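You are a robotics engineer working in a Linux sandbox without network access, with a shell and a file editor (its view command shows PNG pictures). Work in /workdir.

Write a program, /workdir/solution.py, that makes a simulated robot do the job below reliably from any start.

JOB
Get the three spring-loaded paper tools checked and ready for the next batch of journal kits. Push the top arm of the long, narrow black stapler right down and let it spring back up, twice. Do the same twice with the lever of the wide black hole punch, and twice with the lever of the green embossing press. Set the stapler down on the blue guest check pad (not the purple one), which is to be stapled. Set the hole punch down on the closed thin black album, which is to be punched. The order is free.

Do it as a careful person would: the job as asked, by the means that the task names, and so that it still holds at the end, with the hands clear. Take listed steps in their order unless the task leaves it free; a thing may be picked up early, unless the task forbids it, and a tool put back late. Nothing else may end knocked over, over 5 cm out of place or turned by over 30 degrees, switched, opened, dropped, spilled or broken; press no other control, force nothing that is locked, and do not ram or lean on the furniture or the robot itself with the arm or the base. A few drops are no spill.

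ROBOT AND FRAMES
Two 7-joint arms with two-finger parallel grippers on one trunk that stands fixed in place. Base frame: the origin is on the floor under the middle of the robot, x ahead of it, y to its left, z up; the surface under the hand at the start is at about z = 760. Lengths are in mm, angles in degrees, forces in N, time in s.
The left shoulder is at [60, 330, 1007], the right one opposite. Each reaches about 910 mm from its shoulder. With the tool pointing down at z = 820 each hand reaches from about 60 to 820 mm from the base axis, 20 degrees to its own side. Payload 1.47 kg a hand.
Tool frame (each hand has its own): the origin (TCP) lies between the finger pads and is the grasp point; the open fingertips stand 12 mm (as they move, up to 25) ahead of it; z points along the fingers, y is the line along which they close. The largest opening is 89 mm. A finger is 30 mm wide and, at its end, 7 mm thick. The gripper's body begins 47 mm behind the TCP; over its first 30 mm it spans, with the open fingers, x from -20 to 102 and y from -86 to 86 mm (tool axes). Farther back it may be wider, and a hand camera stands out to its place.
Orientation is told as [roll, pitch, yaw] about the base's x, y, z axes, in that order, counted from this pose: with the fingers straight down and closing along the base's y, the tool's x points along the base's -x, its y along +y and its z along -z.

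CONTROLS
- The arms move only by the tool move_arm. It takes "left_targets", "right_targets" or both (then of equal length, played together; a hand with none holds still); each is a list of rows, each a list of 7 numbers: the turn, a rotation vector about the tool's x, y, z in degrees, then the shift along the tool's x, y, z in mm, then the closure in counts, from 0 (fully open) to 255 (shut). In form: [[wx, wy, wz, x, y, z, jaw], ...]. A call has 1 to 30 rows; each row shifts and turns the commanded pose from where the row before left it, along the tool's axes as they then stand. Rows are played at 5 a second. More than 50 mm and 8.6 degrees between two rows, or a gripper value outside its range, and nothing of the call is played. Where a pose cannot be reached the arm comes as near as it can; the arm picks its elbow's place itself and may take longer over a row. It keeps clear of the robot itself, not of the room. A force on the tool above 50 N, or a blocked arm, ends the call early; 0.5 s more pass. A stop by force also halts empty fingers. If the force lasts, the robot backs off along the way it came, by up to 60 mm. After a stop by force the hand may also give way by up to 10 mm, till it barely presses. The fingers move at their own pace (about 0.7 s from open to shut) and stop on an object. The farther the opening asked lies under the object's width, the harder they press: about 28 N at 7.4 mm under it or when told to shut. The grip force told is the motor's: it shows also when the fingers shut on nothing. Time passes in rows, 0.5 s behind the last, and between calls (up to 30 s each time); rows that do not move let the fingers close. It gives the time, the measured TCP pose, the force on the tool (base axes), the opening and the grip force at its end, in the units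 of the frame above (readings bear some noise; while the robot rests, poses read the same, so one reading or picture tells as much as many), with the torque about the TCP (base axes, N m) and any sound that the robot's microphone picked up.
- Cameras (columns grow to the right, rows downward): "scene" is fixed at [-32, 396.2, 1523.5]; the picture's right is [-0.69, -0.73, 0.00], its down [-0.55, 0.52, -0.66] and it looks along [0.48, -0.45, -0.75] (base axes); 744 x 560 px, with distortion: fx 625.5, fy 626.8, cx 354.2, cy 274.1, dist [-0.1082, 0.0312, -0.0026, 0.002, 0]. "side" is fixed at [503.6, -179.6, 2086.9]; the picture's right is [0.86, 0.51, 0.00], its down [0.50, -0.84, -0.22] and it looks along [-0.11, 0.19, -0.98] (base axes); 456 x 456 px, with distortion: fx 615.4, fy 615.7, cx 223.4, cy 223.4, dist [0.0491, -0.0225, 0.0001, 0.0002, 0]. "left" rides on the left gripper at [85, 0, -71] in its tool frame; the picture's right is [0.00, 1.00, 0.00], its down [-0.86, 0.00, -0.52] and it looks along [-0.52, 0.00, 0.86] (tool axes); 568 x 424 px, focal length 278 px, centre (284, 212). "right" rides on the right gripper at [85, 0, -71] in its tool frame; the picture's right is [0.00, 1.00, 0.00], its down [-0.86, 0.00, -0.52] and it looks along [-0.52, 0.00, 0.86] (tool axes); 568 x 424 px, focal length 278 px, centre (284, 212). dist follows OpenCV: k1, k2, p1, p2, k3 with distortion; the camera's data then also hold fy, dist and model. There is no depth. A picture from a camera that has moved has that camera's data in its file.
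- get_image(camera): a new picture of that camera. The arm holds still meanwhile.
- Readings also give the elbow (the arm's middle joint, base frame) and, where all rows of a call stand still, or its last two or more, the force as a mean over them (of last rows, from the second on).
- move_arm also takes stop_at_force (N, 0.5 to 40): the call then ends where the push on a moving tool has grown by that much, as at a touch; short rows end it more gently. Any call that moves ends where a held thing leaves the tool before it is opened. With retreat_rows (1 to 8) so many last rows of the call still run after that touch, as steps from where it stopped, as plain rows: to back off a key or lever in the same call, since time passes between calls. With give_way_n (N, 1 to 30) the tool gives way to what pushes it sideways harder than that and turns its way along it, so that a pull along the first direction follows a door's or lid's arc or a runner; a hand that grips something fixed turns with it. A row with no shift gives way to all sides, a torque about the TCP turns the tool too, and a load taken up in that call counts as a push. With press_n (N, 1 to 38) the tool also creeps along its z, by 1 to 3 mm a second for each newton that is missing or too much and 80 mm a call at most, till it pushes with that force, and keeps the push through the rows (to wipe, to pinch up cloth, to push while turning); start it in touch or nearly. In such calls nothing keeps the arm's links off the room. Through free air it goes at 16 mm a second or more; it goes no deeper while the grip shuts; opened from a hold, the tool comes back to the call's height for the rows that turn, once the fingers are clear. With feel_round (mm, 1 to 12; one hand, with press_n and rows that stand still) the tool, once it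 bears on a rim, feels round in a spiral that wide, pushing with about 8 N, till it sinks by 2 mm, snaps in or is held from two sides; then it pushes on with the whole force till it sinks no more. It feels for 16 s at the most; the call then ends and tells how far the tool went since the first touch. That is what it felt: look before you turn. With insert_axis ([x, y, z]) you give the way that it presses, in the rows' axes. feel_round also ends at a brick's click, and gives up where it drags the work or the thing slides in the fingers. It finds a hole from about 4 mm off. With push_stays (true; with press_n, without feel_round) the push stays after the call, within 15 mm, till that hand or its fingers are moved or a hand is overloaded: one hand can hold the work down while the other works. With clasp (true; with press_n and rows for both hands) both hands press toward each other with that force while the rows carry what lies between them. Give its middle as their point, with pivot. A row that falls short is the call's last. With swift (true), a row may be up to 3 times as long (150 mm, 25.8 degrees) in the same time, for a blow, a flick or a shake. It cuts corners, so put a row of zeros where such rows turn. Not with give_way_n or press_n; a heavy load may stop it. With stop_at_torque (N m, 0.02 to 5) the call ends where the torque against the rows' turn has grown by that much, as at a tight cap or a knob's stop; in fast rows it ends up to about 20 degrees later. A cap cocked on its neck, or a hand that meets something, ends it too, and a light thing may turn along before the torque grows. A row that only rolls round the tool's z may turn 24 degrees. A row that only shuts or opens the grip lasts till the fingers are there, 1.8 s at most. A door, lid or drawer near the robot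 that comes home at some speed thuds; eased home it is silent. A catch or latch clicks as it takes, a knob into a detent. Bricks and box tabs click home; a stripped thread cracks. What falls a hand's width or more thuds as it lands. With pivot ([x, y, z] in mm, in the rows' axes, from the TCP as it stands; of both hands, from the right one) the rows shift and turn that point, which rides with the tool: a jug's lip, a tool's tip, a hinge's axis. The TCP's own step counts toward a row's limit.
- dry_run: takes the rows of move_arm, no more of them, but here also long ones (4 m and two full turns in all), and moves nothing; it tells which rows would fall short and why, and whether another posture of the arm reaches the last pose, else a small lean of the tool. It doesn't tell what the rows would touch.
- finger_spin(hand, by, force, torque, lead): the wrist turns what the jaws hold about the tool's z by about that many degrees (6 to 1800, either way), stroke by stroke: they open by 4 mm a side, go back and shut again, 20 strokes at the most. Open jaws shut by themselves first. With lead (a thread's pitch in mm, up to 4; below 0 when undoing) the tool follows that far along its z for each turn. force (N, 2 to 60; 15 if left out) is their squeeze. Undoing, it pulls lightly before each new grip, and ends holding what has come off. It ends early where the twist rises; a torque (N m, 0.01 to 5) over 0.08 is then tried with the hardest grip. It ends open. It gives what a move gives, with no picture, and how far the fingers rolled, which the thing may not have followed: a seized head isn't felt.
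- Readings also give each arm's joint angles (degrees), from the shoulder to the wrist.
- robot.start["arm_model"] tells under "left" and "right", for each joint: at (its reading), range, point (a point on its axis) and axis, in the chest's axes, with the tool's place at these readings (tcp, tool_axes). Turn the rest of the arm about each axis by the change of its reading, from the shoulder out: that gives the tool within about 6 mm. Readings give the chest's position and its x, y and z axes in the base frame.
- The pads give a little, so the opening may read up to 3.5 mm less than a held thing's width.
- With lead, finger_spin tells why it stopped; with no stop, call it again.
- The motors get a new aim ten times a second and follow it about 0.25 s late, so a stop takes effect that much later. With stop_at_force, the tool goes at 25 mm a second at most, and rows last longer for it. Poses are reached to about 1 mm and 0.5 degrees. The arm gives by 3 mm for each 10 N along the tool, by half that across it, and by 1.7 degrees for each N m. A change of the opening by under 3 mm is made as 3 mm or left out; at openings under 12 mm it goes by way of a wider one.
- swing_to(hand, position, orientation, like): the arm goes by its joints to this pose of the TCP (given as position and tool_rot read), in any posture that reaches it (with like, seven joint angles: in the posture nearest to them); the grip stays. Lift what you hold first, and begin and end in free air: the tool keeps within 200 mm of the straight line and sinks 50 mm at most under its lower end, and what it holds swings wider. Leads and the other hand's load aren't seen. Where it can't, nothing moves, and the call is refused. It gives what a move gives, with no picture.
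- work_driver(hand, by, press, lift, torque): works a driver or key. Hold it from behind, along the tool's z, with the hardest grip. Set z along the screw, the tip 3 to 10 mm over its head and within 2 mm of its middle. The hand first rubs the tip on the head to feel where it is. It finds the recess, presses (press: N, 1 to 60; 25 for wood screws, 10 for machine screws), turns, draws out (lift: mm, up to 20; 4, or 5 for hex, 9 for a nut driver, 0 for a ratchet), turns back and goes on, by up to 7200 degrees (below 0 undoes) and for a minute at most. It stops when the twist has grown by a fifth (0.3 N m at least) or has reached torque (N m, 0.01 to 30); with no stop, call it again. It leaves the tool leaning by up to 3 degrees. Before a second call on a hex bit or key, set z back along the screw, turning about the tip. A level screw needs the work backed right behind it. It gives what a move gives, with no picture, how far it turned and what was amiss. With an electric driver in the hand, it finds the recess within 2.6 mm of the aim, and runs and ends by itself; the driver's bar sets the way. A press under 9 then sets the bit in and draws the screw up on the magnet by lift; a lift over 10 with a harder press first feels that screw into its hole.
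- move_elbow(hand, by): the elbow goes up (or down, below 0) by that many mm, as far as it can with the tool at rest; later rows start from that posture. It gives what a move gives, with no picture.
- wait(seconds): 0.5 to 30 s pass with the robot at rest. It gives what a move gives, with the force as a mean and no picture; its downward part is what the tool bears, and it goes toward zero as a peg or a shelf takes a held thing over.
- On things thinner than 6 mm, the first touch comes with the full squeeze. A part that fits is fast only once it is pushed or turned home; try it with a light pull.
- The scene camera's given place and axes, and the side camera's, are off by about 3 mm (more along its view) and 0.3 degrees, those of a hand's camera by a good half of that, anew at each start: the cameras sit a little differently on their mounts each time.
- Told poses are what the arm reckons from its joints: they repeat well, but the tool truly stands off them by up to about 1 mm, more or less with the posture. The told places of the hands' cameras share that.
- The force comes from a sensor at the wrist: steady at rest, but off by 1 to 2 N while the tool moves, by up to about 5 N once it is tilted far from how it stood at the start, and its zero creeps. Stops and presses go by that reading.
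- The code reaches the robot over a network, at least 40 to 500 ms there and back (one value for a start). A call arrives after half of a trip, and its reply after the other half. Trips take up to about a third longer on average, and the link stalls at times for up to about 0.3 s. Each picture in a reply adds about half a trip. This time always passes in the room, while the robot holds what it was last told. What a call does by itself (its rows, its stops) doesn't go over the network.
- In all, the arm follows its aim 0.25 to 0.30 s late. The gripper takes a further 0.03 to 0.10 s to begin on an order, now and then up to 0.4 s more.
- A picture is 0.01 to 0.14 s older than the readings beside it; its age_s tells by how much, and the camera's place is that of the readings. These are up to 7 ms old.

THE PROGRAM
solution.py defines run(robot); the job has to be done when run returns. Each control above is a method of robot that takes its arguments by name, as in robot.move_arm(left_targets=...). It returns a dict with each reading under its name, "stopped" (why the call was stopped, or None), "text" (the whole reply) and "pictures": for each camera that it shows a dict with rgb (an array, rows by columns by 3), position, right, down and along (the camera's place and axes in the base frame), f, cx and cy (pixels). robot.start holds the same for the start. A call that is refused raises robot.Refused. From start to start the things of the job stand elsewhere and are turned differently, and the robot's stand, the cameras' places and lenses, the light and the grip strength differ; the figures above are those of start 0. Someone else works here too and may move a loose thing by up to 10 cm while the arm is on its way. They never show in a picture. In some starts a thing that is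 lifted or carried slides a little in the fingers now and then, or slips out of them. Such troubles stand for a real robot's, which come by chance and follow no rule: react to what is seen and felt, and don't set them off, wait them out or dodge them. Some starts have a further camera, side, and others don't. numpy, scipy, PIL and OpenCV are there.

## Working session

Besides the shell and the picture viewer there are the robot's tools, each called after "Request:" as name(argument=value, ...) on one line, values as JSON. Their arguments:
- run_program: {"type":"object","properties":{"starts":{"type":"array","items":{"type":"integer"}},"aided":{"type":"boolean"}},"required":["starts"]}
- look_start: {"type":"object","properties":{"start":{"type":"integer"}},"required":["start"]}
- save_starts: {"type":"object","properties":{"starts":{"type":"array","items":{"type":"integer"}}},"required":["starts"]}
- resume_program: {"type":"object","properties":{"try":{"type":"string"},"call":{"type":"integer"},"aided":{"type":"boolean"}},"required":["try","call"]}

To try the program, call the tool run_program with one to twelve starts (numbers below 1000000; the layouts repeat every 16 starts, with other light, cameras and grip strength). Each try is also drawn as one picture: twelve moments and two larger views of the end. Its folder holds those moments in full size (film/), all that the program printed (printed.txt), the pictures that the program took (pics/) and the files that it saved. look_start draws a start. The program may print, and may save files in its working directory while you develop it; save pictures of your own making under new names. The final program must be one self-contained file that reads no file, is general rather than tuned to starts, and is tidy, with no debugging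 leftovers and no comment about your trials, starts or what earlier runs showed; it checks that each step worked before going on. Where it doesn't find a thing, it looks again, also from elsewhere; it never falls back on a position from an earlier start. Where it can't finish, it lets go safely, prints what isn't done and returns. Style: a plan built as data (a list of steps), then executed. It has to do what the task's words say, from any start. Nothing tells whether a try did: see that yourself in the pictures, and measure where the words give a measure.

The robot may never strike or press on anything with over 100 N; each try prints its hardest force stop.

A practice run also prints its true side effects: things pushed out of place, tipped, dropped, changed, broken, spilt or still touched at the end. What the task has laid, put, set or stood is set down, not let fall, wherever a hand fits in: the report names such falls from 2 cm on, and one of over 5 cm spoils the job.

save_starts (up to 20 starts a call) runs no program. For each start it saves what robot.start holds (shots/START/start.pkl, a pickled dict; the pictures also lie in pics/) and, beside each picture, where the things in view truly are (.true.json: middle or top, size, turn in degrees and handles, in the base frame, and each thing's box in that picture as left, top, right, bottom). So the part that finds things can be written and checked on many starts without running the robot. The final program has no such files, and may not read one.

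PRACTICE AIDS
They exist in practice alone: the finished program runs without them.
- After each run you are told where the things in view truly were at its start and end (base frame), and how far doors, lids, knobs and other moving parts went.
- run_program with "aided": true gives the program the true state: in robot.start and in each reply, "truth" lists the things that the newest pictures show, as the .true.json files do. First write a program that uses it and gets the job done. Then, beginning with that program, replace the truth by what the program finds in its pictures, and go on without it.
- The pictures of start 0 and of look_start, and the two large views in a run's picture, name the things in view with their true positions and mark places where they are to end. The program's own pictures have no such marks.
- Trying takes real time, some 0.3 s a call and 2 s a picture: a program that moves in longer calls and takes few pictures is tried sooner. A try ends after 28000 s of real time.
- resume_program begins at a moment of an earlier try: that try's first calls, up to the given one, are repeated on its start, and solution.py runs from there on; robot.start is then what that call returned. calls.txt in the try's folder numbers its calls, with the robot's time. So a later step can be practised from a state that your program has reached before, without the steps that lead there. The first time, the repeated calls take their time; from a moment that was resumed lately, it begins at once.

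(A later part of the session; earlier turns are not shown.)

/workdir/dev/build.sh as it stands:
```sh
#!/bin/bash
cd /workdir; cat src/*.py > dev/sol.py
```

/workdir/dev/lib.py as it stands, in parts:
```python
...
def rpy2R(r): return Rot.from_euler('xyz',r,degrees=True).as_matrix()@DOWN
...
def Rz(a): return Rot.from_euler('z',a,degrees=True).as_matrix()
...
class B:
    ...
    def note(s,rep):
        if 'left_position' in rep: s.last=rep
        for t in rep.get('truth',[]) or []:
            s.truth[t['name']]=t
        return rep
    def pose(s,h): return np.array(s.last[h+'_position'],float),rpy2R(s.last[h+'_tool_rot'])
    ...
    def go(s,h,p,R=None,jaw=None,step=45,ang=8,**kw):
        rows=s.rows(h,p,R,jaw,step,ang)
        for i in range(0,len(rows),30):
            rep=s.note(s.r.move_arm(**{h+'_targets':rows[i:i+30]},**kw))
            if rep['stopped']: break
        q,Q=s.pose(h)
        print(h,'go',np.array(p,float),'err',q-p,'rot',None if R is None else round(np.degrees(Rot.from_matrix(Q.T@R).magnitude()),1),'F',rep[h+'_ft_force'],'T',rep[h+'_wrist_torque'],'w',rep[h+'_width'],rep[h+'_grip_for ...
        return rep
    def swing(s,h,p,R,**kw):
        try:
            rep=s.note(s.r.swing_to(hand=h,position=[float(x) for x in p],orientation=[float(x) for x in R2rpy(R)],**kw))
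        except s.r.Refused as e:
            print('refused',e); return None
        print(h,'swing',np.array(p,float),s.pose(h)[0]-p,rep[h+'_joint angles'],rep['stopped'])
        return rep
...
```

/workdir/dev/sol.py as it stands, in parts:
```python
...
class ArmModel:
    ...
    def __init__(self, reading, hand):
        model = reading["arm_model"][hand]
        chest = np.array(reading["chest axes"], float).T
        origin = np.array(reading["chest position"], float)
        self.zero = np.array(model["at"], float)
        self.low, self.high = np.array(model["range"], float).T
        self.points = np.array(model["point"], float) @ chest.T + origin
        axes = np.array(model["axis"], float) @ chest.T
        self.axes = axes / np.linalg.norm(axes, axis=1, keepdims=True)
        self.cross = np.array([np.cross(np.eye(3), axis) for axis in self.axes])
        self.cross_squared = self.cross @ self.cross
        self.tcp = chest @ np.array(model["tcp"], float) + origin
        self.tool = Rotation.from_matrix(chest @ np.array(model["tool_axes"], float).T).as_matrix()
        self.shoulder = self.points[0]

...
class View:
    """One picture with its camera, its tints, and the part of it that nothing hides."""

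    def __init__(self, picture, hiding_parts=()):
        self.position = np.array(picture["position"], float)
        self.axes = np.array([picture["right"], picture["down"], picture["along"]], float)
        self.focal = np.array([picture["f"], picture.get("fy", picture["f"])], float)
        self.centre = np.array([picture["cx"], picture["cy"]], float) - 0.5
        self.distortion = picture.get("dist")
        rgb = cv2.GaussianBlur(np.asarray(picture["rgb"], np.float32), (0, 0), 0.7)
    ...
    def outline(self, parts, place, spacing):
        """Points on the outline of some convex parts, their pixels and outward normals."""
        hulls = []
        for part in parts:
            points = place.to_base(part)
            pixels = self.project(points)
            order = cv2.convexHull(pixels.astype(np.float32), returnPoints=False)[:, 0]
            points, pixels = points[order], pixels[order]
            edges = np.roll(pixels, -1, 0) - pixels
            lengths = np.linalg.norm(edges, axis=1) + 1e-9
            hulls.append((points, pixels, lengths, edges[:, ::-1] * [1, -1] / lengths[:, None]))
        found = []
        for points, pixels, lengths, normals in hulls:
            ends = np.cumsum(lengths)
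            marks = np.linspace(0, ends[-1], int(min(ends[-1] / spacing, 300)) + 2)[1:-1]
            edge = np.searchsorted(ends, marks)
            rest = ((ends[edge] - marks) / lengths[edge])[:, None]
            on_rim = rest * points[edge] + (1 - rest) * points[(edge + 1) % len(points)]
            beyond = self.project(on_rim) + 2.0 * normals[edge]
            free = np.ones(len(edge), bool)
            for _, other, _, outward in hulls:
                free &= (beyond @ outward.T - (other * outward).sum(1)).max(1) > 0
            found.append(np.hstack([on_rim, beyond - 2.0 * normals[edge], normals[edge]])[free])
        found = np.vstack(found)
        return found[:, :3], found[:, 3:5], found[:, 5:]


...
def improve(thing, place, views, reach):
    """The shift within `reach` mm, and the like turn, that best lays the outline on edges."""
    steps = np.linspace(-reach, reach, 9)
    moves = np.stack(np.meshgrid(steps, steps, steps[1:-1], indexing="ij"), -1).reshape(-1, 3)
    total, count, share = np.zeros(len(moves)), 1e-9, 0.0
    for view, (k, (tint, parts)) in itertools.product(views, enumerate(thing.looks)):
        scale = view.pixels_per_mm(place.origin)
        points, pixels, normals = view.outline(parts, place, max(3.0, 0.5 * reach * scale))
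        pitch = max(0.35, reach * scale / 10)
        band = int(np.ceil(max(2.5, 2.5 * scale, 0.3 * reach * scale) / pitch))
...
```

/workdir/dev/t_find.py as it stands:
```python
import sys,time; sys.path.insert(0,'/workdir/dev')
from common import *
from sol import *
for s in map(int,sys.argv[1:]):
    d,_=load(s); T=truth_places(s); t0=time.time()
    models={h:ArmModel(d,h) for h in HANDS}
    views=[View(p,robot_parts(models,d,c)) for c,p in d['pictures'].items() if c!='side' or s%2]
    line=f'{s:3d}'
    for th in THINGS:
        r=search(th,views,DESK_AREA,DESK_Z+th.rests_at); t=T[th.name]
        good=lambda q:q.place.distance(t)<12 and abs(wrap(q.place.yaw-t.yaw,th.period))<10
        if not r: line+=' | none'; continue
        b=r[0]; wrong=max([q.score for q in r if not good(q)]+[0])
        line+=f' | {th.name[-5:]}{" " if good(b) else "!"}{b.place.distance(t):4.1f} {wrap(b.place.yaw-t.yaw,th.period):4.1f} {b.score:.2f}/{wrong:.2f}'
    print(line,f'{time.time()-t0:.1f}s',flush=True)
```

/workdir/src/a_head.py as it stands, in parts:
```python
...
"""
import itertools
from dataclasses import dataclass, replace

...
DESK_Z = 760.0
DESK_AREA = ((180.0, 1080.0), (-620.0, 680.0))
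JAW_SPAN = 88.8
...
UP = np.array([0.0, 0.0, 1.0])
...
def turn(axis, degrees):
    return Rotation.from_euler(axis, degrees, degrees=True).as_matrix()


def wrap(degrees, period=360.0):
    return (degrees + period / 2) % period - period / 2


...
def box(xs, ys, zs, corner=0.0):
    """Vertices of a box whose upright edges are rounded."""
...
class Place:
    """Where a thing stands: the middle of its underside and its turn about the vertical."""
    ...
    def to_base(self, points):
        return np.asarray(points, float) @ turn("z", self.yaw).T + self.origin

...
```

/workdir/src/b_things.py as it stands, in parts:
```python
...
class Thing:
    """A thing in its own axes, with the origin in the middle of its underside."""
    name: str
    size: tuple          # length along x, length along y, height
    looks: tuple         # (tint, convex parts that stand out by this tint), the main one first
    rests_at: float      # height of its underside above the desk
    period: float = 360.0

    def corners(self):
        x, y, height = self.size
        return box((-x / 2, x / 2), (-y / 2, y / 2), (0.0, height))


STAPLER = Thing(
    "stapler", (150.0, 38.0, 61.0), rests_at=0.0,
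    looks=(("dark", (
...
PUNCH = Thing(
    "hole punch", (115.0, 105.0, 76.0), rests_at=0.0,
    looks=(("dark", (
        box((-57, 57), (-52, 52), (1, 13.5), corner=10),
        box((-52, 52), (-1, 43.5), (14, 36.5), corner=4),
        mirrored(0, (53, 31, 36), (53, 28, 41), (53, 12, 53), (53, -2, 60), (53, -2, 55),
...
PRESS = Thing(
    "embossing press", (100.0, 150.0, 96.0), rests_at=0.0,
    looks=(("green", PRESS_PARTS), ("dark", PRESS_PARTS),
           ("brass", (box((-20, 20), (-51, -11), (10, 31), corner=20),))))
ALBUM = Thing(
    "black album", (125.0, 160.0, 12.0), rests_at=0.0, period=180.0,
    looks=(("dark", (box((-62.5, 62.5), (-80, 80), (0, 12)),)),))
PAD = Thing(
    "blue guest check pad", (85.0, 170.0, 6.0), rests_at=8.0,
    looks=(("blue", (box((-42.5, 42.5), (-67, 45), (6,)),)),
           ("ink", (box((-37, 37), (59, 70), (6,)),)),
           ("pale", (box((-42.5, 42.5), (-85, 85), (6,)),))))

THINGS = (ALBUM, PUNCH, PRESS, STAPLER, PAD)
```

View /workdir/view/a.png

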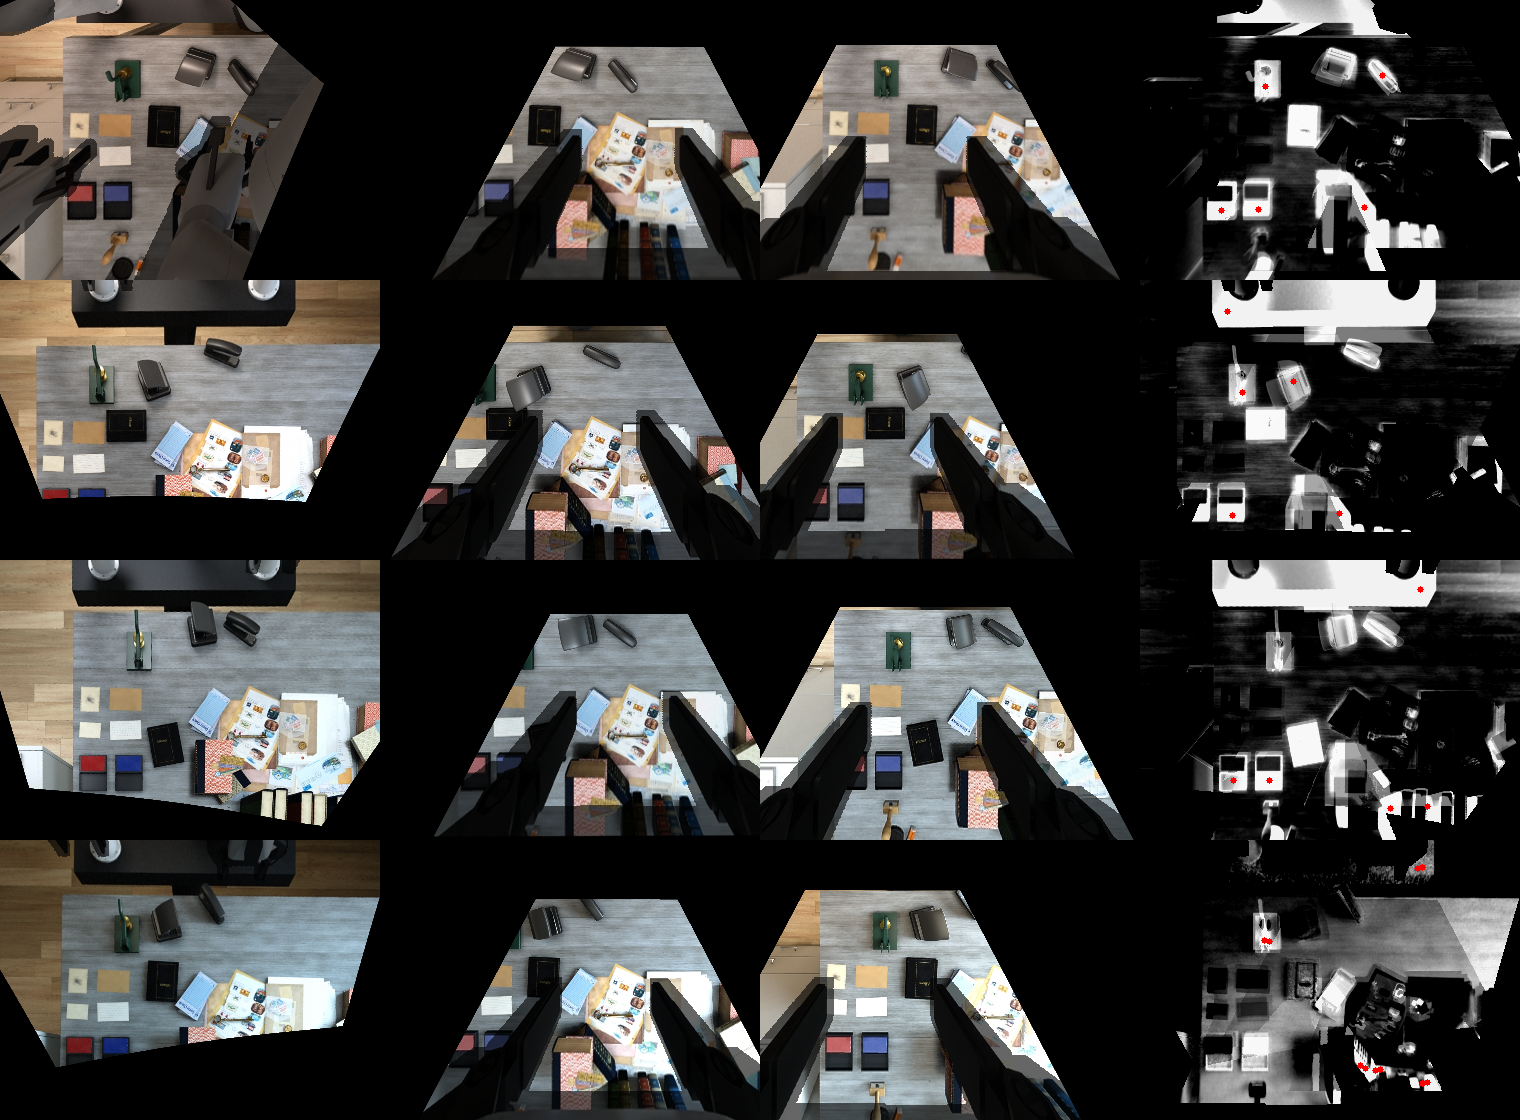

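```bash
cd /workdir; cat > src/d_see.py <<'E'
# ---------------------------------------------------------------- seeing

def plane_grid(xs, ys, z):
    return np.stack(np.meshgrid(xs, ys, [z], indexing="ij"), -1)[:, :, 0]


class View:
    """One picture with its camera, its tints, and the part of it that nothing hides."""

    def __init__(self, picture, hiding_parts=()):
        self.position = np.array(picture["position"], float)
        self.axes = np.array([picture["right"], picture["down"], picture["along"]], float)
        self.focal = np.array([picture["f"], picture.get("fy", picture["f"])], float)
        self.centre = np.array([picture["cx"], picture["cy"]], float) - 0.5
        self.distortion = picture.get("dist")
        rgb = cv2.GaussianBlur(np.asarray(picture["rgb"], np.float32), (0, 0), 0.7)
        self.clear = np.ones(rgb.shape[:2], np.float32)
        self.hide(hiding_parts)
        light = np.log(rgb + 20.0)
        red, green, blue = np.moveaxis(light - self.desk_colour(light), 2, 0)
        brightest = np.maximum(np.maximum(red, green), blue)
        self.tints = {"dark": -brightest / 0.35,
                      "pale": brightest / 0.25,
                      "ink": -(red + green) / 0.3,
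                      "green": (green - 0.7 * red - 0.3 * blue) / 0.12,
                      "brass": (red - blue) / 0.4,
                      "blue": (0.6 * green + 0.4 * blue - red) / 0.07,
                      "gaudy": np.hypot(red - green, blue - green) / 0.3}

    def desk_colour(self, light):
        """The commonest colour in the middle of the desk, to which all tints refer."""
        grid = plane_grid(np.arange(300.0, 850.0, 6.0), np.arange(-380.0, 450.0, 6.0), DESK_Z)
        colours, clear = self.sample(light, self.project(grid))
        colours = colours[clear] if clear.sum() > 100 else light[::4, ::4].reshape(-1, 3)
        colour = np.median(colours, 0)
        for _ in range(3):
            away = np.abs(colours - colour).sum(1)
            colour = np.median(colours[away <= np.median(away)], 0)
        return colour

    def hide(self, parts):
        hidden = np.zeros(self.clear.shape, np.uint8)
        for part in parts:
            part = part[(part - self.position) @ self.axes[2] > 10.0]
            if len(part) > 2:
                cv2.fillConvexPoly(hidden, cv2.convexHull(self.project(part).astype(np.int32)), 1)
        self.clear = self.clear * (1 - cv2.dilate(hidden, np.ones((9, 9), np.uint8)))

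    def without(self, parts):
        view = copy.copy(self)
        view.hide(parts)
        return view

    def project(self, points):
        local = (points - self.position) @ self.axes.T
        flat = local[..., :2] / np.maximum(local[..., 2:], 1.0)
        if self.distortion is not None:
            k1, k2, p1, p2, k3 = self.distortion
            x, y = np.moveaxis(np.clip(flat, -0.9, 0.9), -1, 0)
            r2 = np.minimum(x * x + y * y, 1.0)
            flat = flat * (1 + r2 * (k1 + r2 * (k2 + r2 * k3)))[..., None] + np.stack(
                [2 * p1 * x * y + p2 * (r2 + 2 * x * x), 2 * p2 * x * y + p1 * (r2 + 2 * y * y)], -1)
        return flat * self.focal + self.centre

    def pixels_per_mm(self, point):
        return self.focal[0] / np.linalg.norm(point - self.position)

    def sample(self, image, pixels):
        """An image's values at a table of pixels, and which of these are in plain sight."""
        pixels = np.ascontiguousarray(pixels, np.float32)
        return (cv2.remap(image, pixels, None, cv2.INTER_LINEAR),
                cv2.remap(self.clear, pixels, None, cv2.INTER_LINEAR) > 0.99)

    def likeness(self, thing, points):
        """How well a table of points has the thing's colour (0 to 1), and which are in sight."""
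        pixels, likeness = self.project(points), 1.0
        for tint, none, full in thing.colour:
            values, clear = self.sample(self.tints[tint], pixels)
            likeness = likeness * np.clip((values - none) / (full - none), 0, 1)
        return likeness, clear

    def outline(self, parts, place, spacing):
        """Points on the outline of some convex parts, their pixels and outward normals."""
        hulls = []
        for part in parts:
            points = place.to_base(part)
            pixels = self.project(points)
            order = cv2.convexHull(pixels.astype(np.float32), returnPoints=False)[:, 0]
            following = np.append(order[1:], order[0])
            edges = pixels[following] - pixels[order]
            lengths = np.linalg.norm(edges, axis=1) + 1e-9
            normals = edges[:, ::-1] * [1, -1] / lengths[:, None]
            hulls.append((points[order], points[following], lengths, normals,
                          (pixels[order] * normals).sum(1)))
        points, outward = [], []
        for begins, ends, lengths, normals, _ in hulls:
            walked = np.cumsum(lengths)
            marks = np.linspace(0, walked[-1], int(min(walked[-1] / spacing, 300)) + 2)[1:-1]
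            edge = np.searchsorted(walked, marks)
            rest = ((walked[edge] - marks) / lengths[edge])[:, None]
            points.append(rest * begins[edge] + (1 - rest) * ends[edge])
            outward.append(normals[edge])
        points, outward = np.vstack(points), np.vstack(outward)
        pixels = self.project(points)
        free = np.all([((pixels + 2.0 * outward) @ normals.T > offsets).any(1)
                       for *_, normals, offsets in hulls], 0)
        return points[free], pixels[free], outward[free]


@dataclass(frozen=True)
class Sighting:
    place: Place
    score: float       # 1 where the whole outline stands out and encloses the right colour


def improve(thing, place, views, reach):
    """The shift within `reach` mm, and the like turn, that best lays the outline on edges."""
    steps = np.linspace(-reach, reach, 9)
    moves = np.stack(np.meshgrid(steps, steps, steps[1:-1], indexing="ij"), -1).reshape(-1, 3)
    total, count, share = np.zeros(len(moves)), 1e-9, 0.0
    for view, (rank, (tint, parts)) in itertools.product(views, enumerate(thing.looks)):
        scale = view.pixels_per_mm(place.origin)
        points, pixels, normals = view.outline(parts, place, max(3.0, 0.5 * reach * scale))
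        if not len(points):
            continue
        pitch = max(0.35, reach * scale / 10)
        band = int(np.ceil(max(2.5, 2.5 * scale, 0.3 * reach * scale) / pitch))
        half = int(2.2 * reach * scale / pitch) + band + 1
        across = pitch * (np.arange(-half, half) + 0.5)[:, None] * normals[:, None]
        values, clear = view.sample(view.tints[tint], pixels[:, None] + across)
        seen = clear[:, half - band:half + band].all(1)
        share += seen.mean() if rank == 0 else 0.0
        if not seen.any():
            continue
        points, pixels, normals = points[seen], pixels[seen], normals[seen]
        sums = np.pad(np.cumsum(values[seen], 1), ((0, 0), (1, 0)))
        gaps = np.pad(np.cumsum(~clear[seen], 1), ((0, 0), (1, 0)))
        drop = (2 * sums[:, band:-band] - sums[:, :-2 * band] - sums[:, 2 * band:]) / band
        contrast = np.tanh(drop) * (gaps[:, 2 * band:] == gaps[:, :-2 * band])
        shifted = points + np.stack(np.broadcast_arrays(
            [1.0, 0, 0], [0, 1.0, 0], np.cross(UP, points - place.origin) * np.radians(1.0)))
        rates = ((view.project(shifted) - pixels) * normals).sum(-1)
        index = np.clip(moves @ rates / pitch + half - band, 0, contrast.shape[1] - 1)
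        rows = np.broadcast_to(np.arange(len(points)), index.shape)
        total += cv2.remap(contrast.astype(np.float32), index.astype(np.float32),
                           rows.astype(np.float32), cv2.INTER_LINEAR).sum(1)
        count += len(points)
    best = int(np.argmax(total - 1e-4 * np.abs(moves).sum(1)))
    dx, dy, dyaw = moves[best]
    return Sighting(Place(place.x + dx, place.y + dy, place.z, wrap(place.yaw + dyaw)),
                    total[best] / count * min(1.0, share / 0.7))


def fit(thing, place, views, reaches=(8.0, 3.0, 1.2)):
    """The thing's best place near a given one, scored by its outline and its colour."""
    for reach in reaches:
        sighting = improve(thing, place, views, reach)
        place = sighting.place
    (x0, x1), (y0, y1), height = thing.patch
    inside = place.to_base(plane_grid(np.linspace(x0, x1, 12)[1:-1], np.linspace(y0, y1, 12)[1:-1], height))
    likeness, clear = map(np.array, zip(*(view.likeness(thing, inside) for view in views)))
    filled = likeness[clear].mean() if clear.any() else 0.0
    return Sighting(place, sighting.score * min(1.0, 0.3 + filled))


def guesses(thing, views, area, z, count):
    """Places within the area where a patch of the thing's colour and size stands out."""
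    cell, rim = 5.0, 22
    xs, ys = (np.arange(low - rim * cell, high + rim * cell, cell) for low, high in area)
    middle, half = np.mean(thing.patch[:2], 1), np.ptp(thing.patch[:2], 1) / 2
    grid = plane_grid(xs, ys, z + thing.patch[2])
    likeness, clear = map(np.array, zip(*(view.likeness(thing, grid) for view in views)))
    patches = ((likeness * clear).sum(0) / (clear.sum(0) + 0.3)).astype(np.float32)
    offsets = plane_grid(*[cell * np.arange(-rim, rim + 1)] * 2, 0.0)
    yaws = np.arange(0.0, 180.0, 12.0)
    responses = []
    for yaw in yaws:
        local = (offsets @ turn("z", yaw))[..., :2]
        outside = np.abs(local) - half
        zones = [outside.max(-1) < 0] + [
            (np.abs(outside[..., k] - 20) < 11) & (outside[..., 1 - k] < 0) & (side * local[..., k] > 0)
            for k in (0, 1) for side in (1, -1)]
        inner, *sides = (cv2.filter2D(patches, -1, zone / zone.sum()) for zone in zones)
        responses.append(inner - np.sort(sides, 0)[1:].mean(0))
    best, best_yaw = np.max(responses, 0), yaws[np.argmax(responses, 0)]
    best[:rim] = best[-rim:] = best[:, :rim] = best[:, -rim:] = -1
    places = []
    for _ in range(count):
        i, j = np.unravel_index(np.argmax(best), best.shape)
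        if best[i, j] < 0.08:
            break
        best[np.hypot(grid[..., 0] - xs[i], grid[..., 1] - ys[j]) < 60] = -1
        for extra in np.arange(0.0, thing.period, thing.doubt):
            patch = Place(xs[i], ys[j], z, best_yaw[i, j] + extra)
            x, y, _ = patch.to_base([*-middle, 0.0])
            places.append(replace(patch, x=x, y=y))
    return places


def search(thing, views, area, z, expected=()):
    """Fits of the thing within the area, the best first."""
    def ranked(places, reaches):
        return sorted((fit(thing, place, views, reaches) for place in places),
                      key=lambda sighting: -sighting.score)

    rough = ranked(list(expected) + guesses(thing, views, area, z, 6), (20.0, 10.0))
    return ranked([sighting.place for sighting in rough[:8]], (10.0, 5.0, 2.5, 1.2))


E
python3 - <<'E'
s=open('src/a_head.py').read()
s=s.replace("import itertools\n","import copy\nimport itertools\n")
s=s.replace('''    return Rotation.from_euler(axis, degrees, degrees=True).as_matrix()
''','''    cos, sin = np.cos(np.radians(degrees)), np.sin(np.radians(degrees))
    return np.array({"y": [[cos, 0, sin], [0, 1, 0], [-sin, 0, cos]],
                     "z": [[cos, -sin, 0], [sin, cos, 0], [0, 0, 1]]}[axis])
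''')
s=s.replace("DESK_AREA = ((180.0, 1080.0), (-620.0, 680.0))","DESK_AREA = ((200.0, 1020.0), (-560.0, 640.0))")
open('src/a_head.py','w').write(s)
s=open('src/b_things.py').read()
s=s.replace('''    rests_at: float      # height of its underside above the desk
    period: float = 360.0
''','''    colour: tuple        # (tint, value that rules the thing out, value that suits it fully)
    patch: tuple         # x range, y range and height of a level patch of that colour
    doubt: float         # the patch tells the thing's turn up to multiples of this angle
    period: float = 360.0
    rests_at: float = 0.0    # height of its underside above the desk
''')
s=s.replace('''    def corners(self):
        x, y, height = self.size
        return box((-x / 2, x / 2), (-y / 2, y / 2), (0.0, height))
''','''    def parts(self, place):
        return [place.to_base(part) for part in self.looks[0][1]]
''')
s=s.replace('''STAPLER = Thing(
    "stapler", (150.0, 38.0, 61.0), rests_at=0.0,''','''GLOSSY_BLACK = (("dark", 0.2, 1.0), ("gaudy", 1.3, 0.8))

STAPLER = Thing(
    "stapler", (150.0, 38.0, 61.0),
    colour=GLOSSY_BLACK, patch=((-70, 70), (-17, 17), 45.0), doubt=180.0,''')
s=s.replace('''(115.0, 105.0, 76.0), rests_at=0.0,''','''(115.0, 105.0, 76.0),
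    colour=GLOSSY_BLACK, patch=((-56, 56), (-52, 52), 35.0), doubt=30.0,''')
s=s.replace('''(100.0, 150.0, 96.0), rests_at=0.0,''','''(100.0, 150.0, 96.0),
    colour=(("green", 0.2, 0.9), ("dark", -0.8, 0.0)), patch=((-49, 49), (-74, 74), 8.0), doubt=180.0,''')
s=s.replace('''(125.0, 160.0, 12.0), rests_at=0.0, period=180.0,''','''(125.0, 160.0, 12.0), period=180.0,
    colour=(("dark", 1.2, 2.2), ("gaudy", 1.5, 1.0)), patch=((-62, 62), (-80, 80), 12.0), doubt=90.0,''')
s=s.replace('''(85.0, 170.0, 6.0), rests_at=8.0,''','''(85.0, 170.0, 6.0), rests_at=8.0,
    colour=(("blue", 0.3, 1.2), ("pale", 0.0, 0.8)), patch=((-42, 42), (-67, 45), 6.0), doubt=90.0,''')
s=s.replace("THINGS = (ALBUM, PUNCH, PRESS, STAPLER, PAD)","THINGS = (ALBUM, PRESS, PUNCH, STAPLER, PAD)")
open('src/b_things.py','w').write(s)
s=open('dev/t_find.py').read()
s=s.replace("        line+=f' | {th.name[-5:]}","        if th is not PAD: views=[v.without(th.parts(b.place)) for v in views]\n        line+=f' |")
open('dev/t_find.py','w').write(s)
E
dev/build.sh; export OMP_NUM_THREADS=1; (python3 dev/t_find.py $(seq 0 17) > /tmp/a.txt &  python3 dev/t_find.py $(seq 18 35) > /tmp/b.txt; wait); cat /tmp/a.txt /tmp/b.txt
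```

```text
  0 |  2.9 -0.2 0.83/0.52 |  1.1  0.1 0.65/0.49 |  1.6 -0.5 0.65/0.46 |  1.1  0.6 0.83/0.72 |  0.3  1.5 0.70/0.48 3.3s
  1 |  1.0 -0.2 0.87/0.41 |  2.8 -0.2 0.62/0.42 |  0.8  0.4 0.69/0.49 |  0.5  0.6 0.63/0.44 |  1.6  0.7 0.62/0.48 4.1s
  2 |  3.4 -0.9 0.93/0.43 |  0.7  0.2 0.68/0.51 |  1.4  1.6 0.52/0.35 |  1.9 -1.1 0.76/0.74 |  2.3  0.4 0.77/0.54 3.6s
  3 |  2.3  0.0 0.93/0.55 |  0.6  0.2 0.72/0.51 |  0.8 -0.9 0.81/0.61 |  1.1  0.3 0.71/0.59 |  2.3  1.0 0.75/0.58 4.1s
  4 |  2.3 -0.9 0.89/0.48 |  1.2  1.0 0.48/0.38 |!362.6 66.5 0.66/0.66 |!273.4 58.1 0.61/0.61 |  2.7  0.9 0.49/0.35 3.8s
  5 |  1.7 -0.5 0.94/0.49 |  0.6  0.4 0.62/0.53 |  2.1  0.2 0.76/0.45 |  1.5  0.1 0.76/0.59 |  1.0  0.9 0.78/0.54 4.3s
  6 |  2.9 -0.2 0.86/0.51 |  4.9  0.4 0.69/0.56 |!699.6 -154.8 0.63/0.63 |  2.0 -1.4 0.67/0.51 |  6.0  0.6 0.70/0.52 3.8s
  7 |  2.1 -0.2 0.88/0.49 |  1.2  0.2 0.70/0.47 |  0.7  0.0 0.73/0.47 |  0.9 -0.4 0.84/0.61 |  2.5  1.0 0.71/0.53 4.9s
  8 |  2.6 -0.6 0.94/0.46 |  2.5 -0.2 0.71/0.51 |  1.0 -1.1 0.79/0.52 |  1.3 -1.2 0.73/0.54 |  3.7  0.4 0.77/0.55 5.2s
  9 |  3.5 -0.2 0.93/0.68 |  2.6  0.4 0.62/0.45 |  1.7 -1.8 0.67/0.59 |  2.8  0.4 0.87/0.71 |  2.5  0.4 0.77/0.58 5.0s
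 10 |  7.2 -0.4 0.85/0.45 |  2.3 -0.2 0.61/0.48 |!597.7 -76.1 0.48/0.48 |!784.3 175.0 0.63/0.63 |  7.1  0.1 0.70/0.51 4.6s
 11 |  2.3 -0.9 0.84/0.44 |  0.0 -0.2 0.59/0.39 |  1.9  0.5 0.71/0.56 |  1.5  0.2 0.84/0.63 |  1.7  0.4 0.75/0.53 4.9s
 12 |  3.9  0.6 0.93/0.51 |  3.1 -0.2 0.65/0.49 |  2.3 -0.3 0.65/0.64 |  1.5  0.4 0.72/0.66 |  3.3  0.4 0.79/0.58 4.1s
 13 |  4.9 -0.9 0.93/0.45 |  3.1 -0.4 0.64/0.45 |  3.4  0.2 0.60/0.55 |  3.2 -0.5 0.80/0.57 |  4.4 -0.1 0.78/0.56 5.0s
 14 |  5.0  0.6 0.90/0.60 |  2.6 -0.2 0.58/0.36 |!758.1 120.4 0.66/0.66 |  2.4  0.0 0.70/0.53 |  3.2 -0.2 0.76/0.56 4.1s
 15 |  1.6 -0.2 0.87/0.44 |  0.0 -0.2 0.62/0.46 |  0.9 -1.1 0.66/0.48 |  1.6 -0.5 0.67/0.50 |  1.1  0.4 0.75/0.56 5.0s
 16 |  4.5 -0.2 0.81/0.62 |! 6.2 -179.0 0.27/0.27 |  3.9 -0.7 0.57/0.47 |  2.0  0.1 0.67/0.58 |  5.7  0.9 0.67/0.50 3.9s
 17 |  5.9 -0.2 0.80/0.50 |  1.2  1.0 0.43/0.34 |  5.2  1.0 0.55/0.37 |  2.7 -0.5 0.70/0.56 |  2.7  1.0 0.62/0.46 4.6s
 18 |  5.9 -0.6 0.96/0.48 |  2.9 -0.6 0.57/0.46 |!361.6 -20.0 0.65/0.65 |  2.1 -0.1 0.74/0.58 |  4.6  0.2 0.70/0.49 3.6s
 19 |  5.2  0.0 0.96/0.52 |  4.0  0.4 0.65/0.44 |  3.8 -0.6 0.62/0.44 |  5.0  0.8 0.67/0.54 |  5.0  0.4 0.82/0.61 4.2s
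 20 |  2.8 -0.9 0.80/0.40 |  3.8 -0.2 0.51/0.37 |  3.5  0.1 0.57/0.41 |  2.8  0.4 0.65/0.50 |  4.3  0.2 0.54/0.43 3.3s
 21 |  2.5 -0.5 0.75/0.46 |  3.1  0.2 0.48/0.39 |  3.4  0.9 0.59/0.48 |  1.0  0.5 0.71/0.58 |  4.6 -0.2 0.59/0.44 4.0s
 22 |  1.4 -0.2 0.91/0.47 |  0.9  1.0 0.61/0.43 |!729.9 -156.0 0.57/0.57 |  1.3 -0.5 0.74/0.47 |  2.9  0.9 0.80/0.55 3.7s
 23 |  2.2 -0.2 0.88/0.46 |  1.9  0.2 0.58/0.45 |  6.1 -0.2 0.53/0.52 |  4.4 -1.0 0.55/0.49 |  5.0  0.1 0.73/0.57 4.4s
 24 |  4.1 -0.2 0.91/0.41 |  3.1  0.4 0.75/0.55 |  1.5 -0.1 0.79/0.43 |  3.2 -1.1 0.66/0.57 |  2.3  1.0 0.60/0.40 3.7s
 25 |  5.8 -0.2 0.86/0.45 |  3.5  0.1 0.74/0.51 |  1.7 -0.9 0.59/0.45 |  4.3  1.0 0.77/0.55 |  5.0  0.4 0.76/0.56 4.8s
 26 |  0.5  0.2 0.93/0.54 |  1.0  0.7 0.76/0.50 |  2.1 -1.1 0.75/0.52 |  0.4  0.4 0.81/0.51 |  0.4  1.0 0.71/0.51 4.3s
 27 |  1.3 -0.2 0.77/0.43 |  0.5  0.7 0.58/0.47 |  1.5 -0.2 0.63/0.47 |  5.6  2.8 0.52/0.49 |  4.5  0.1 0.55/0.38 4.8s
 28 |  1.9  0.0 0.93/0.52 |  2.6  0.4 0.58/0.42 |!534.6 -110.2 0.76/0.76 |  2.2  0.5 0.75/0.64 |  0.8  0.7 0.77/0.59 4.2s
 29 |  1.0 -0.2 0.97/0.49 |  0.9  0.4 0.73/0.56 |  1.1  0.0 0.65/0.43 |  1.9 -0.4 0.85/0.62 |  0.7  0.2 0.75/0.53 4.9s
 30 |  3.5  0.0 0.95/0.52 |  2.0  0.4 0.73/0.53 |  1.5  0.1 0.74/0.45 |  1.9  0.5 0.86/0.63 |  3.4 -0.2 0.76/0.55 4.3s
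 31 |  2.6 -0.6 0.81/0.44 |  1.6  1.0 0.45/0.36 |  1.4 -0.8 0.72/0.56 |  0.6 -0.3 0.74/0.59 |  1.3  0.2 0.68/0.51 4.9s
 32 |  1.9 -0.6 0.81/0.38 |  0.9 -0.2 0.51/0.41 |!631.7 104.9 0.62/0.62 |  2.1 -2.2 0.60/0.54 |  0.3  0.4 0.68/0.50 4.0s
 33 |  3.0 -0.9 0.93/0.46 |  4.0 -0.2 0.70/0.49 |  2.0  0.4 0.71/0.54 |  3.2  0.0 0.73/0.50 |  2.8 -0.2 0.70/0.53 4.5s
 34 |  5.1  0.1 0.77/0.48 |  2.6  0.2 0.60/0.43 |!416.8 158.5 0.55/0.55 |! 3.3 177.8 0.58/0.58 |  0.9 -1.5 0.52/0.37 4.3s
 35 |  4.2 -0.3 0.87/0.46 |  1.2  1.0 0.54/0.35 |  0.6 -0.5 0.50/0.37 |  3.3 -0.5 0.59/0.45 |  4.7 -0.4 0.54/0.40 4.7s
```

```bash
cd /workdir
cat > dev/ex4.py <<'E'
def tiltR(az,phi):
    return Rz(az)@Rot.from_euler('y',-phi,degrees=True).as_matrix()@rpy2R([0,0,180])
def jaw(w): return int(round(255*(1-w/88.8)))
def attempt(b,h,side,phi,corner):
    t=b.truth['hole punch']; O=np.array([*t['centre'][:2],760.]); Q=Rz(t['yaw'])
    az=t['yaw']+(180 if side>0 else 0)
    R=tiltR(az,phi)
    low=O+Q@np.array([side*corner[0],21.5,corner[1]])
    p=low+15*R[:,0]-22*R[:,2]
    b.jaw[h]=jaw(56)
    b.go(h,p-50*R[:,2],R)
    b.go(h,p-20*R[:,2],R)
    b.go(h,p,R,stop_at_force=4,step=5)
    for sg,n in((-1,3),(1,8)):
      for k in range(n):
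        d=R.T@np.array([0,0,1.5*sg])
        rep=b.note(b.r.move_arm(**{h+'_targets':[[0,0,0,*map(float,d),b.jaw[h]]]}))
        q,Rq=b.pose(h); c=Q.T@(q-15*Rq[:,0]+22*Rq[:,2]-O); t=b.truth['hole punch']
        print('PROBE',phi,c,rep[h+'_ft_force'],t['centre'],t['foot_top_z'])
        if abs(rep[h+'_ft_force'][2])>1.5 and (sg<0 or rep[h+'_ft_force'][2]<0): break
    b.go(h,p,R); b.go(h,p-50*R[:,2],R)
def run(robot):
    b=B(robot)
    b.swing('right',[269,-37,913],tiltR(73,45))
    attempt(b,'right',-1,50,(54,17.5))
    attempt(b,'right',-1,60,(48,17.5))
    print(robot.dry_run(right_targets=[[0,0,0,0,0,-50,0]])['text'])
    print(robot.get_image(camera='right').keys())
E
cat dev/lib.py dev/ex4.py > solution.py
```

```text
(no output)
```

Request:
run_program(starts=[0], aided=true)

```text
start 0: the program ran to its end; ended at 24 s after 25 calls; force stops 0; side effects: none; picture: runs/006_start0/film.png
truly, at the start (base frame, mm): stapler arm middle [367.0, 240.0, 801.0], turned to -0.0 degrees (shut 0.0, open 9.0); hole punch lever middle [331.0, 59.0, 818.0], turned to -0.0 degrees (shut 0.0, open 16.0); embossing press lever middle [368.0, -230.0, 808.0], turned to -13.0 degrees (shut -13.0, open 0.0); stapler middle [368.0, 241.0, 776.0], turned -138.0 degrees; guest check pad middle [630.0, 53.0, 771.0], turned -126.0 degrees; hole punch middle [321.0, 62.0, 779.0], turned 73.0 degrees; black album middle [576.0, -84.0, 766.0], turned 88.0 degrees; embossing press middle [385.0, -230.0, 781.0], turned -90.0 degrees; sleigh envelope middle [604.0, 276.0, 765.0], turned -113.0 degrees; black album cover middle [576.0, -81.0, 771.0], turned to -0.0 degrees (shut 0.0, open 178.0); grey receipt card middle [624.0, 363.0, 769.0], turned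 -92.0 degrees; teddy bear envelope middle [643.0, 268.0, 766.0], turned -113.0 degrees; manila tag card middle [624.0, 416.0, 768.0], turned -80.0 degrees; postage stamp middle [661.0, 368.0, 771.0], turned -111.0 degrees; postage stamp middle [656.0, 391.0, 771.0], turned -125.0 degrees; cactus envelope middle [678.0, 255.0, 766.0], turned -114.0 degrees
truly, at the end (base frame, mm): stapler arm middle [367.0, 240.0, 801.0], turned to -0.0 degrees (shut 0.0, open 9.0); hole punch lever middle [330.0, 60.0, 818.0], turned to -0.0 degrees (shut 0.0, open 16.0); embossing press lever middle [368.0, -230.0, 808.0], turned to -13.0 degrees (shut -13.0, open 0.0); stapler middle [368.0, 241.0, 776.0], turned -138.0 degrees; guest check pad middle [630.0, 53.0, 771.0], turned -126.0 degrees; hole punch middle [320.0, 64.0, 779.0], turned 72.0 degrees; black album middle [576.0, -84.0, 766.0], turned 88.0 degrees; embossing press middle [385.0, -230.0, 781.0], turned -90.0 degrees; black album cover middle [576.0, -81.0, 771.0], turned to -0.0 degrees (shut 0.0, open 178.0); top check of the blue pad middle [625.0, 56.0, 774.0], turned to -0.0 degrees (shut 0.0, open 170.0); sleigh envelope middle [604.0, 276.0, 765.0], turned -113.0 degrees; top check of the purple pad middle [633.0, 57.0, 767.0], turned to -0.0 degrees (shut 0.0, open 170.0); guest check pad middle [638.0, 55.0, 764.0], turned -115.0 degrees; grey receipt card middle [624.0, 363.0, 769.0], turned -92.0 degrees; teddy bear envelope middle [643.0, 268.0, 766.0], turned -113.0 degrees; kraft backing card middle [575.0, -285.0, 760.0], turned -92.0 degrees
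truly, parts that move: stapler arm turns from 0 (shut) to 9 (open) degrees: -0 at the start, -0 to -0 on the way, -0 at the end; hole punch lever turns from 0 (shut) to 16 (open) degrees: -0 at the start, -0 to -0 on the way, -0 at the end; embossing press lever turns from -13 (shut) to 0 (open) degrees: -13 at the start, -13 to -13 on the way, -13 at the end; black album cover turns from 0 (shut) to 178 (open) degrees: -0 at the start, -0 to -0 on the way, -0 at the end; top check of the blue pad turns from 0 (shut) to 170 (open) degrees: -0 at the start, -0 to -0 on the way, -0 at the end; top check of the purple pad turns from 0 (shut) to 170 (open) degrees: -0 at the start, -0 to -0 on the way, -0 at the end
right swing [269. -37. 913.] [-0.3 -0.1  0.2] [54.1, -34.7, 5.6, 169.3, 87.8, 12.4, -95.5] None
right go [271.3 -26.9 835.3] err [ 0.5  0.3 -0.4] rot 0.4 F [0.0, -0.1, 0.1] T [0.02, 0.0, 0.01] w 56.0 0.1 t 3.9 None []
right go [278.1  -4.9 816. ] err [-0.1 -0.9 -0.6] rot 0.2 F [-0.2, -0.2, -0.3] T [0.07, -0.04, -0.01] w 56.0 0.0 t 4.7 None []
right go [282.5   9.7 803.1] err [0.4 0.1 1. ] rot 0.2 F [-0.3, -0.2, 0.3] T [0.0, -0.03, -0.03] w 56.0 0.1 t 6.3 None []
PROBE 50 [-53.7  21.5  16.9] [-1.2, -0.5, 1.9] [321.0, 62.0, 779.0] [760.0, 798.0]
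PROBE 50 [-54.   21.7  17.7] [-0.5, -0.1, 0.1] [321.0, 62.0, 779.0] [760.0, 798.0]
PROBE 50 [-54.1  21.7  18.8] [0.0, -0.5, -0.4] [321.0, 62.0, 779.0] [760.0, 798.0]
PROBE 50 [-54.1  21.5  20.3] [0.1, -0.5, -1.4] [321.0, 62.0, 779.0] [760.0, 799.0]
PROBE 50 [-54.3  21.4  22.1] [-0.1, -1.3, -1.1] [321.0, 62.0, 780.0] [760.0, 800.0]
PROBE 50 [-54.4  21.4  23.7] [0.5, -0.9, -1.8] [321.0, 62.0, 781.0] [760.0, 801.0]
right go [282.5   9.7 803.1] err [0.6 0.6 0.6] rot 0.4 F [-0.3, 0.0, 0.6] T [-0.06, -0.01, -0.02] w 56.0 0.1 t 12.2 None []
right go [271.3 -26.9 835.3] err [-0.5  0.1 -0.6] rot 0.3 F [0.2, 0.4, 0.3] T [-0.05, 0.02, 0.01] w 56.0 0.1 t 13.3 None []
right go [270.4 -29.1 826.5] err [0.  0.6 0.7] rot 0.6 F [-0.3, -0.4, 0.3] T [0.01, -0.02, -0.03] w 56.0 0.0 t 14.3 None []
right go [278.   -4.2 811.5] err [-0.6 -0.8 -0.7] rot 0.3 F [0.0, 0.3, 0.2] T [-0.03, -0.01, -0.01] w 56.0 0.1 t 15.1 None []
right go [283.   12.3 801.5] err [-0.1  0.6 -0.3] rot 0.6 F [-0.1, -0.1, 0.1] T [0.0, -0.02, 0.0] w 56.0 0.1 t 16.8 None []
PROBE 60 [-47.8  22.   17. ] [-0.7, -0.3, 2.4] [321.0, 63.0, 779.0] [760.0, 798.0]
PROBE 60 [-47.8  22.   17.1] [0.1, 0.2, 0.9] [321.0, 63.0, 779.0] [760.0, 798.0]
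PROBE 60 [-48.   21.8  19.1] [0.0, -0.2, 0.1] [321.0, 63.0, 779.0] [760.0, 798.0]
PROBE 60 [-48.4  21.9  19.6] [0.4, -0.2, -1.0] [321.0, 63.0, 779.0] [760.0, 798.0]
PROBE 60 [-47.4  21.6  21.7] [-0.2, -0.7, -1.4] [321.0, 64.0, 780.0] [760.0, 800.0]
PROBE 60 [-48.2  21.9  22.8] [0.1, -0.5, -1.7] [321.0, 64.0, 780.0] [760.0, 801.0]
right go [283.   12.3 801.5] err [ 1.1 -0.   1.5] rot 0.2 F [0.0, -0.3, -0.1] T [0.05, -0.02, 0.01] w 56.0 0.1 t 22.6 None []
right go [270.4 -29.1 826.5] err [-0.7 -0.3 -0.6] rot 0.3 F [-0.2, 0.2, -0.1] T [0.01, -0.02, -0.03] w 56.0 0.1 t 23.8 None []
every row is in reach
dict_keys(['stopped', 'text', 'taken', 'truth', 'pictures'])
```

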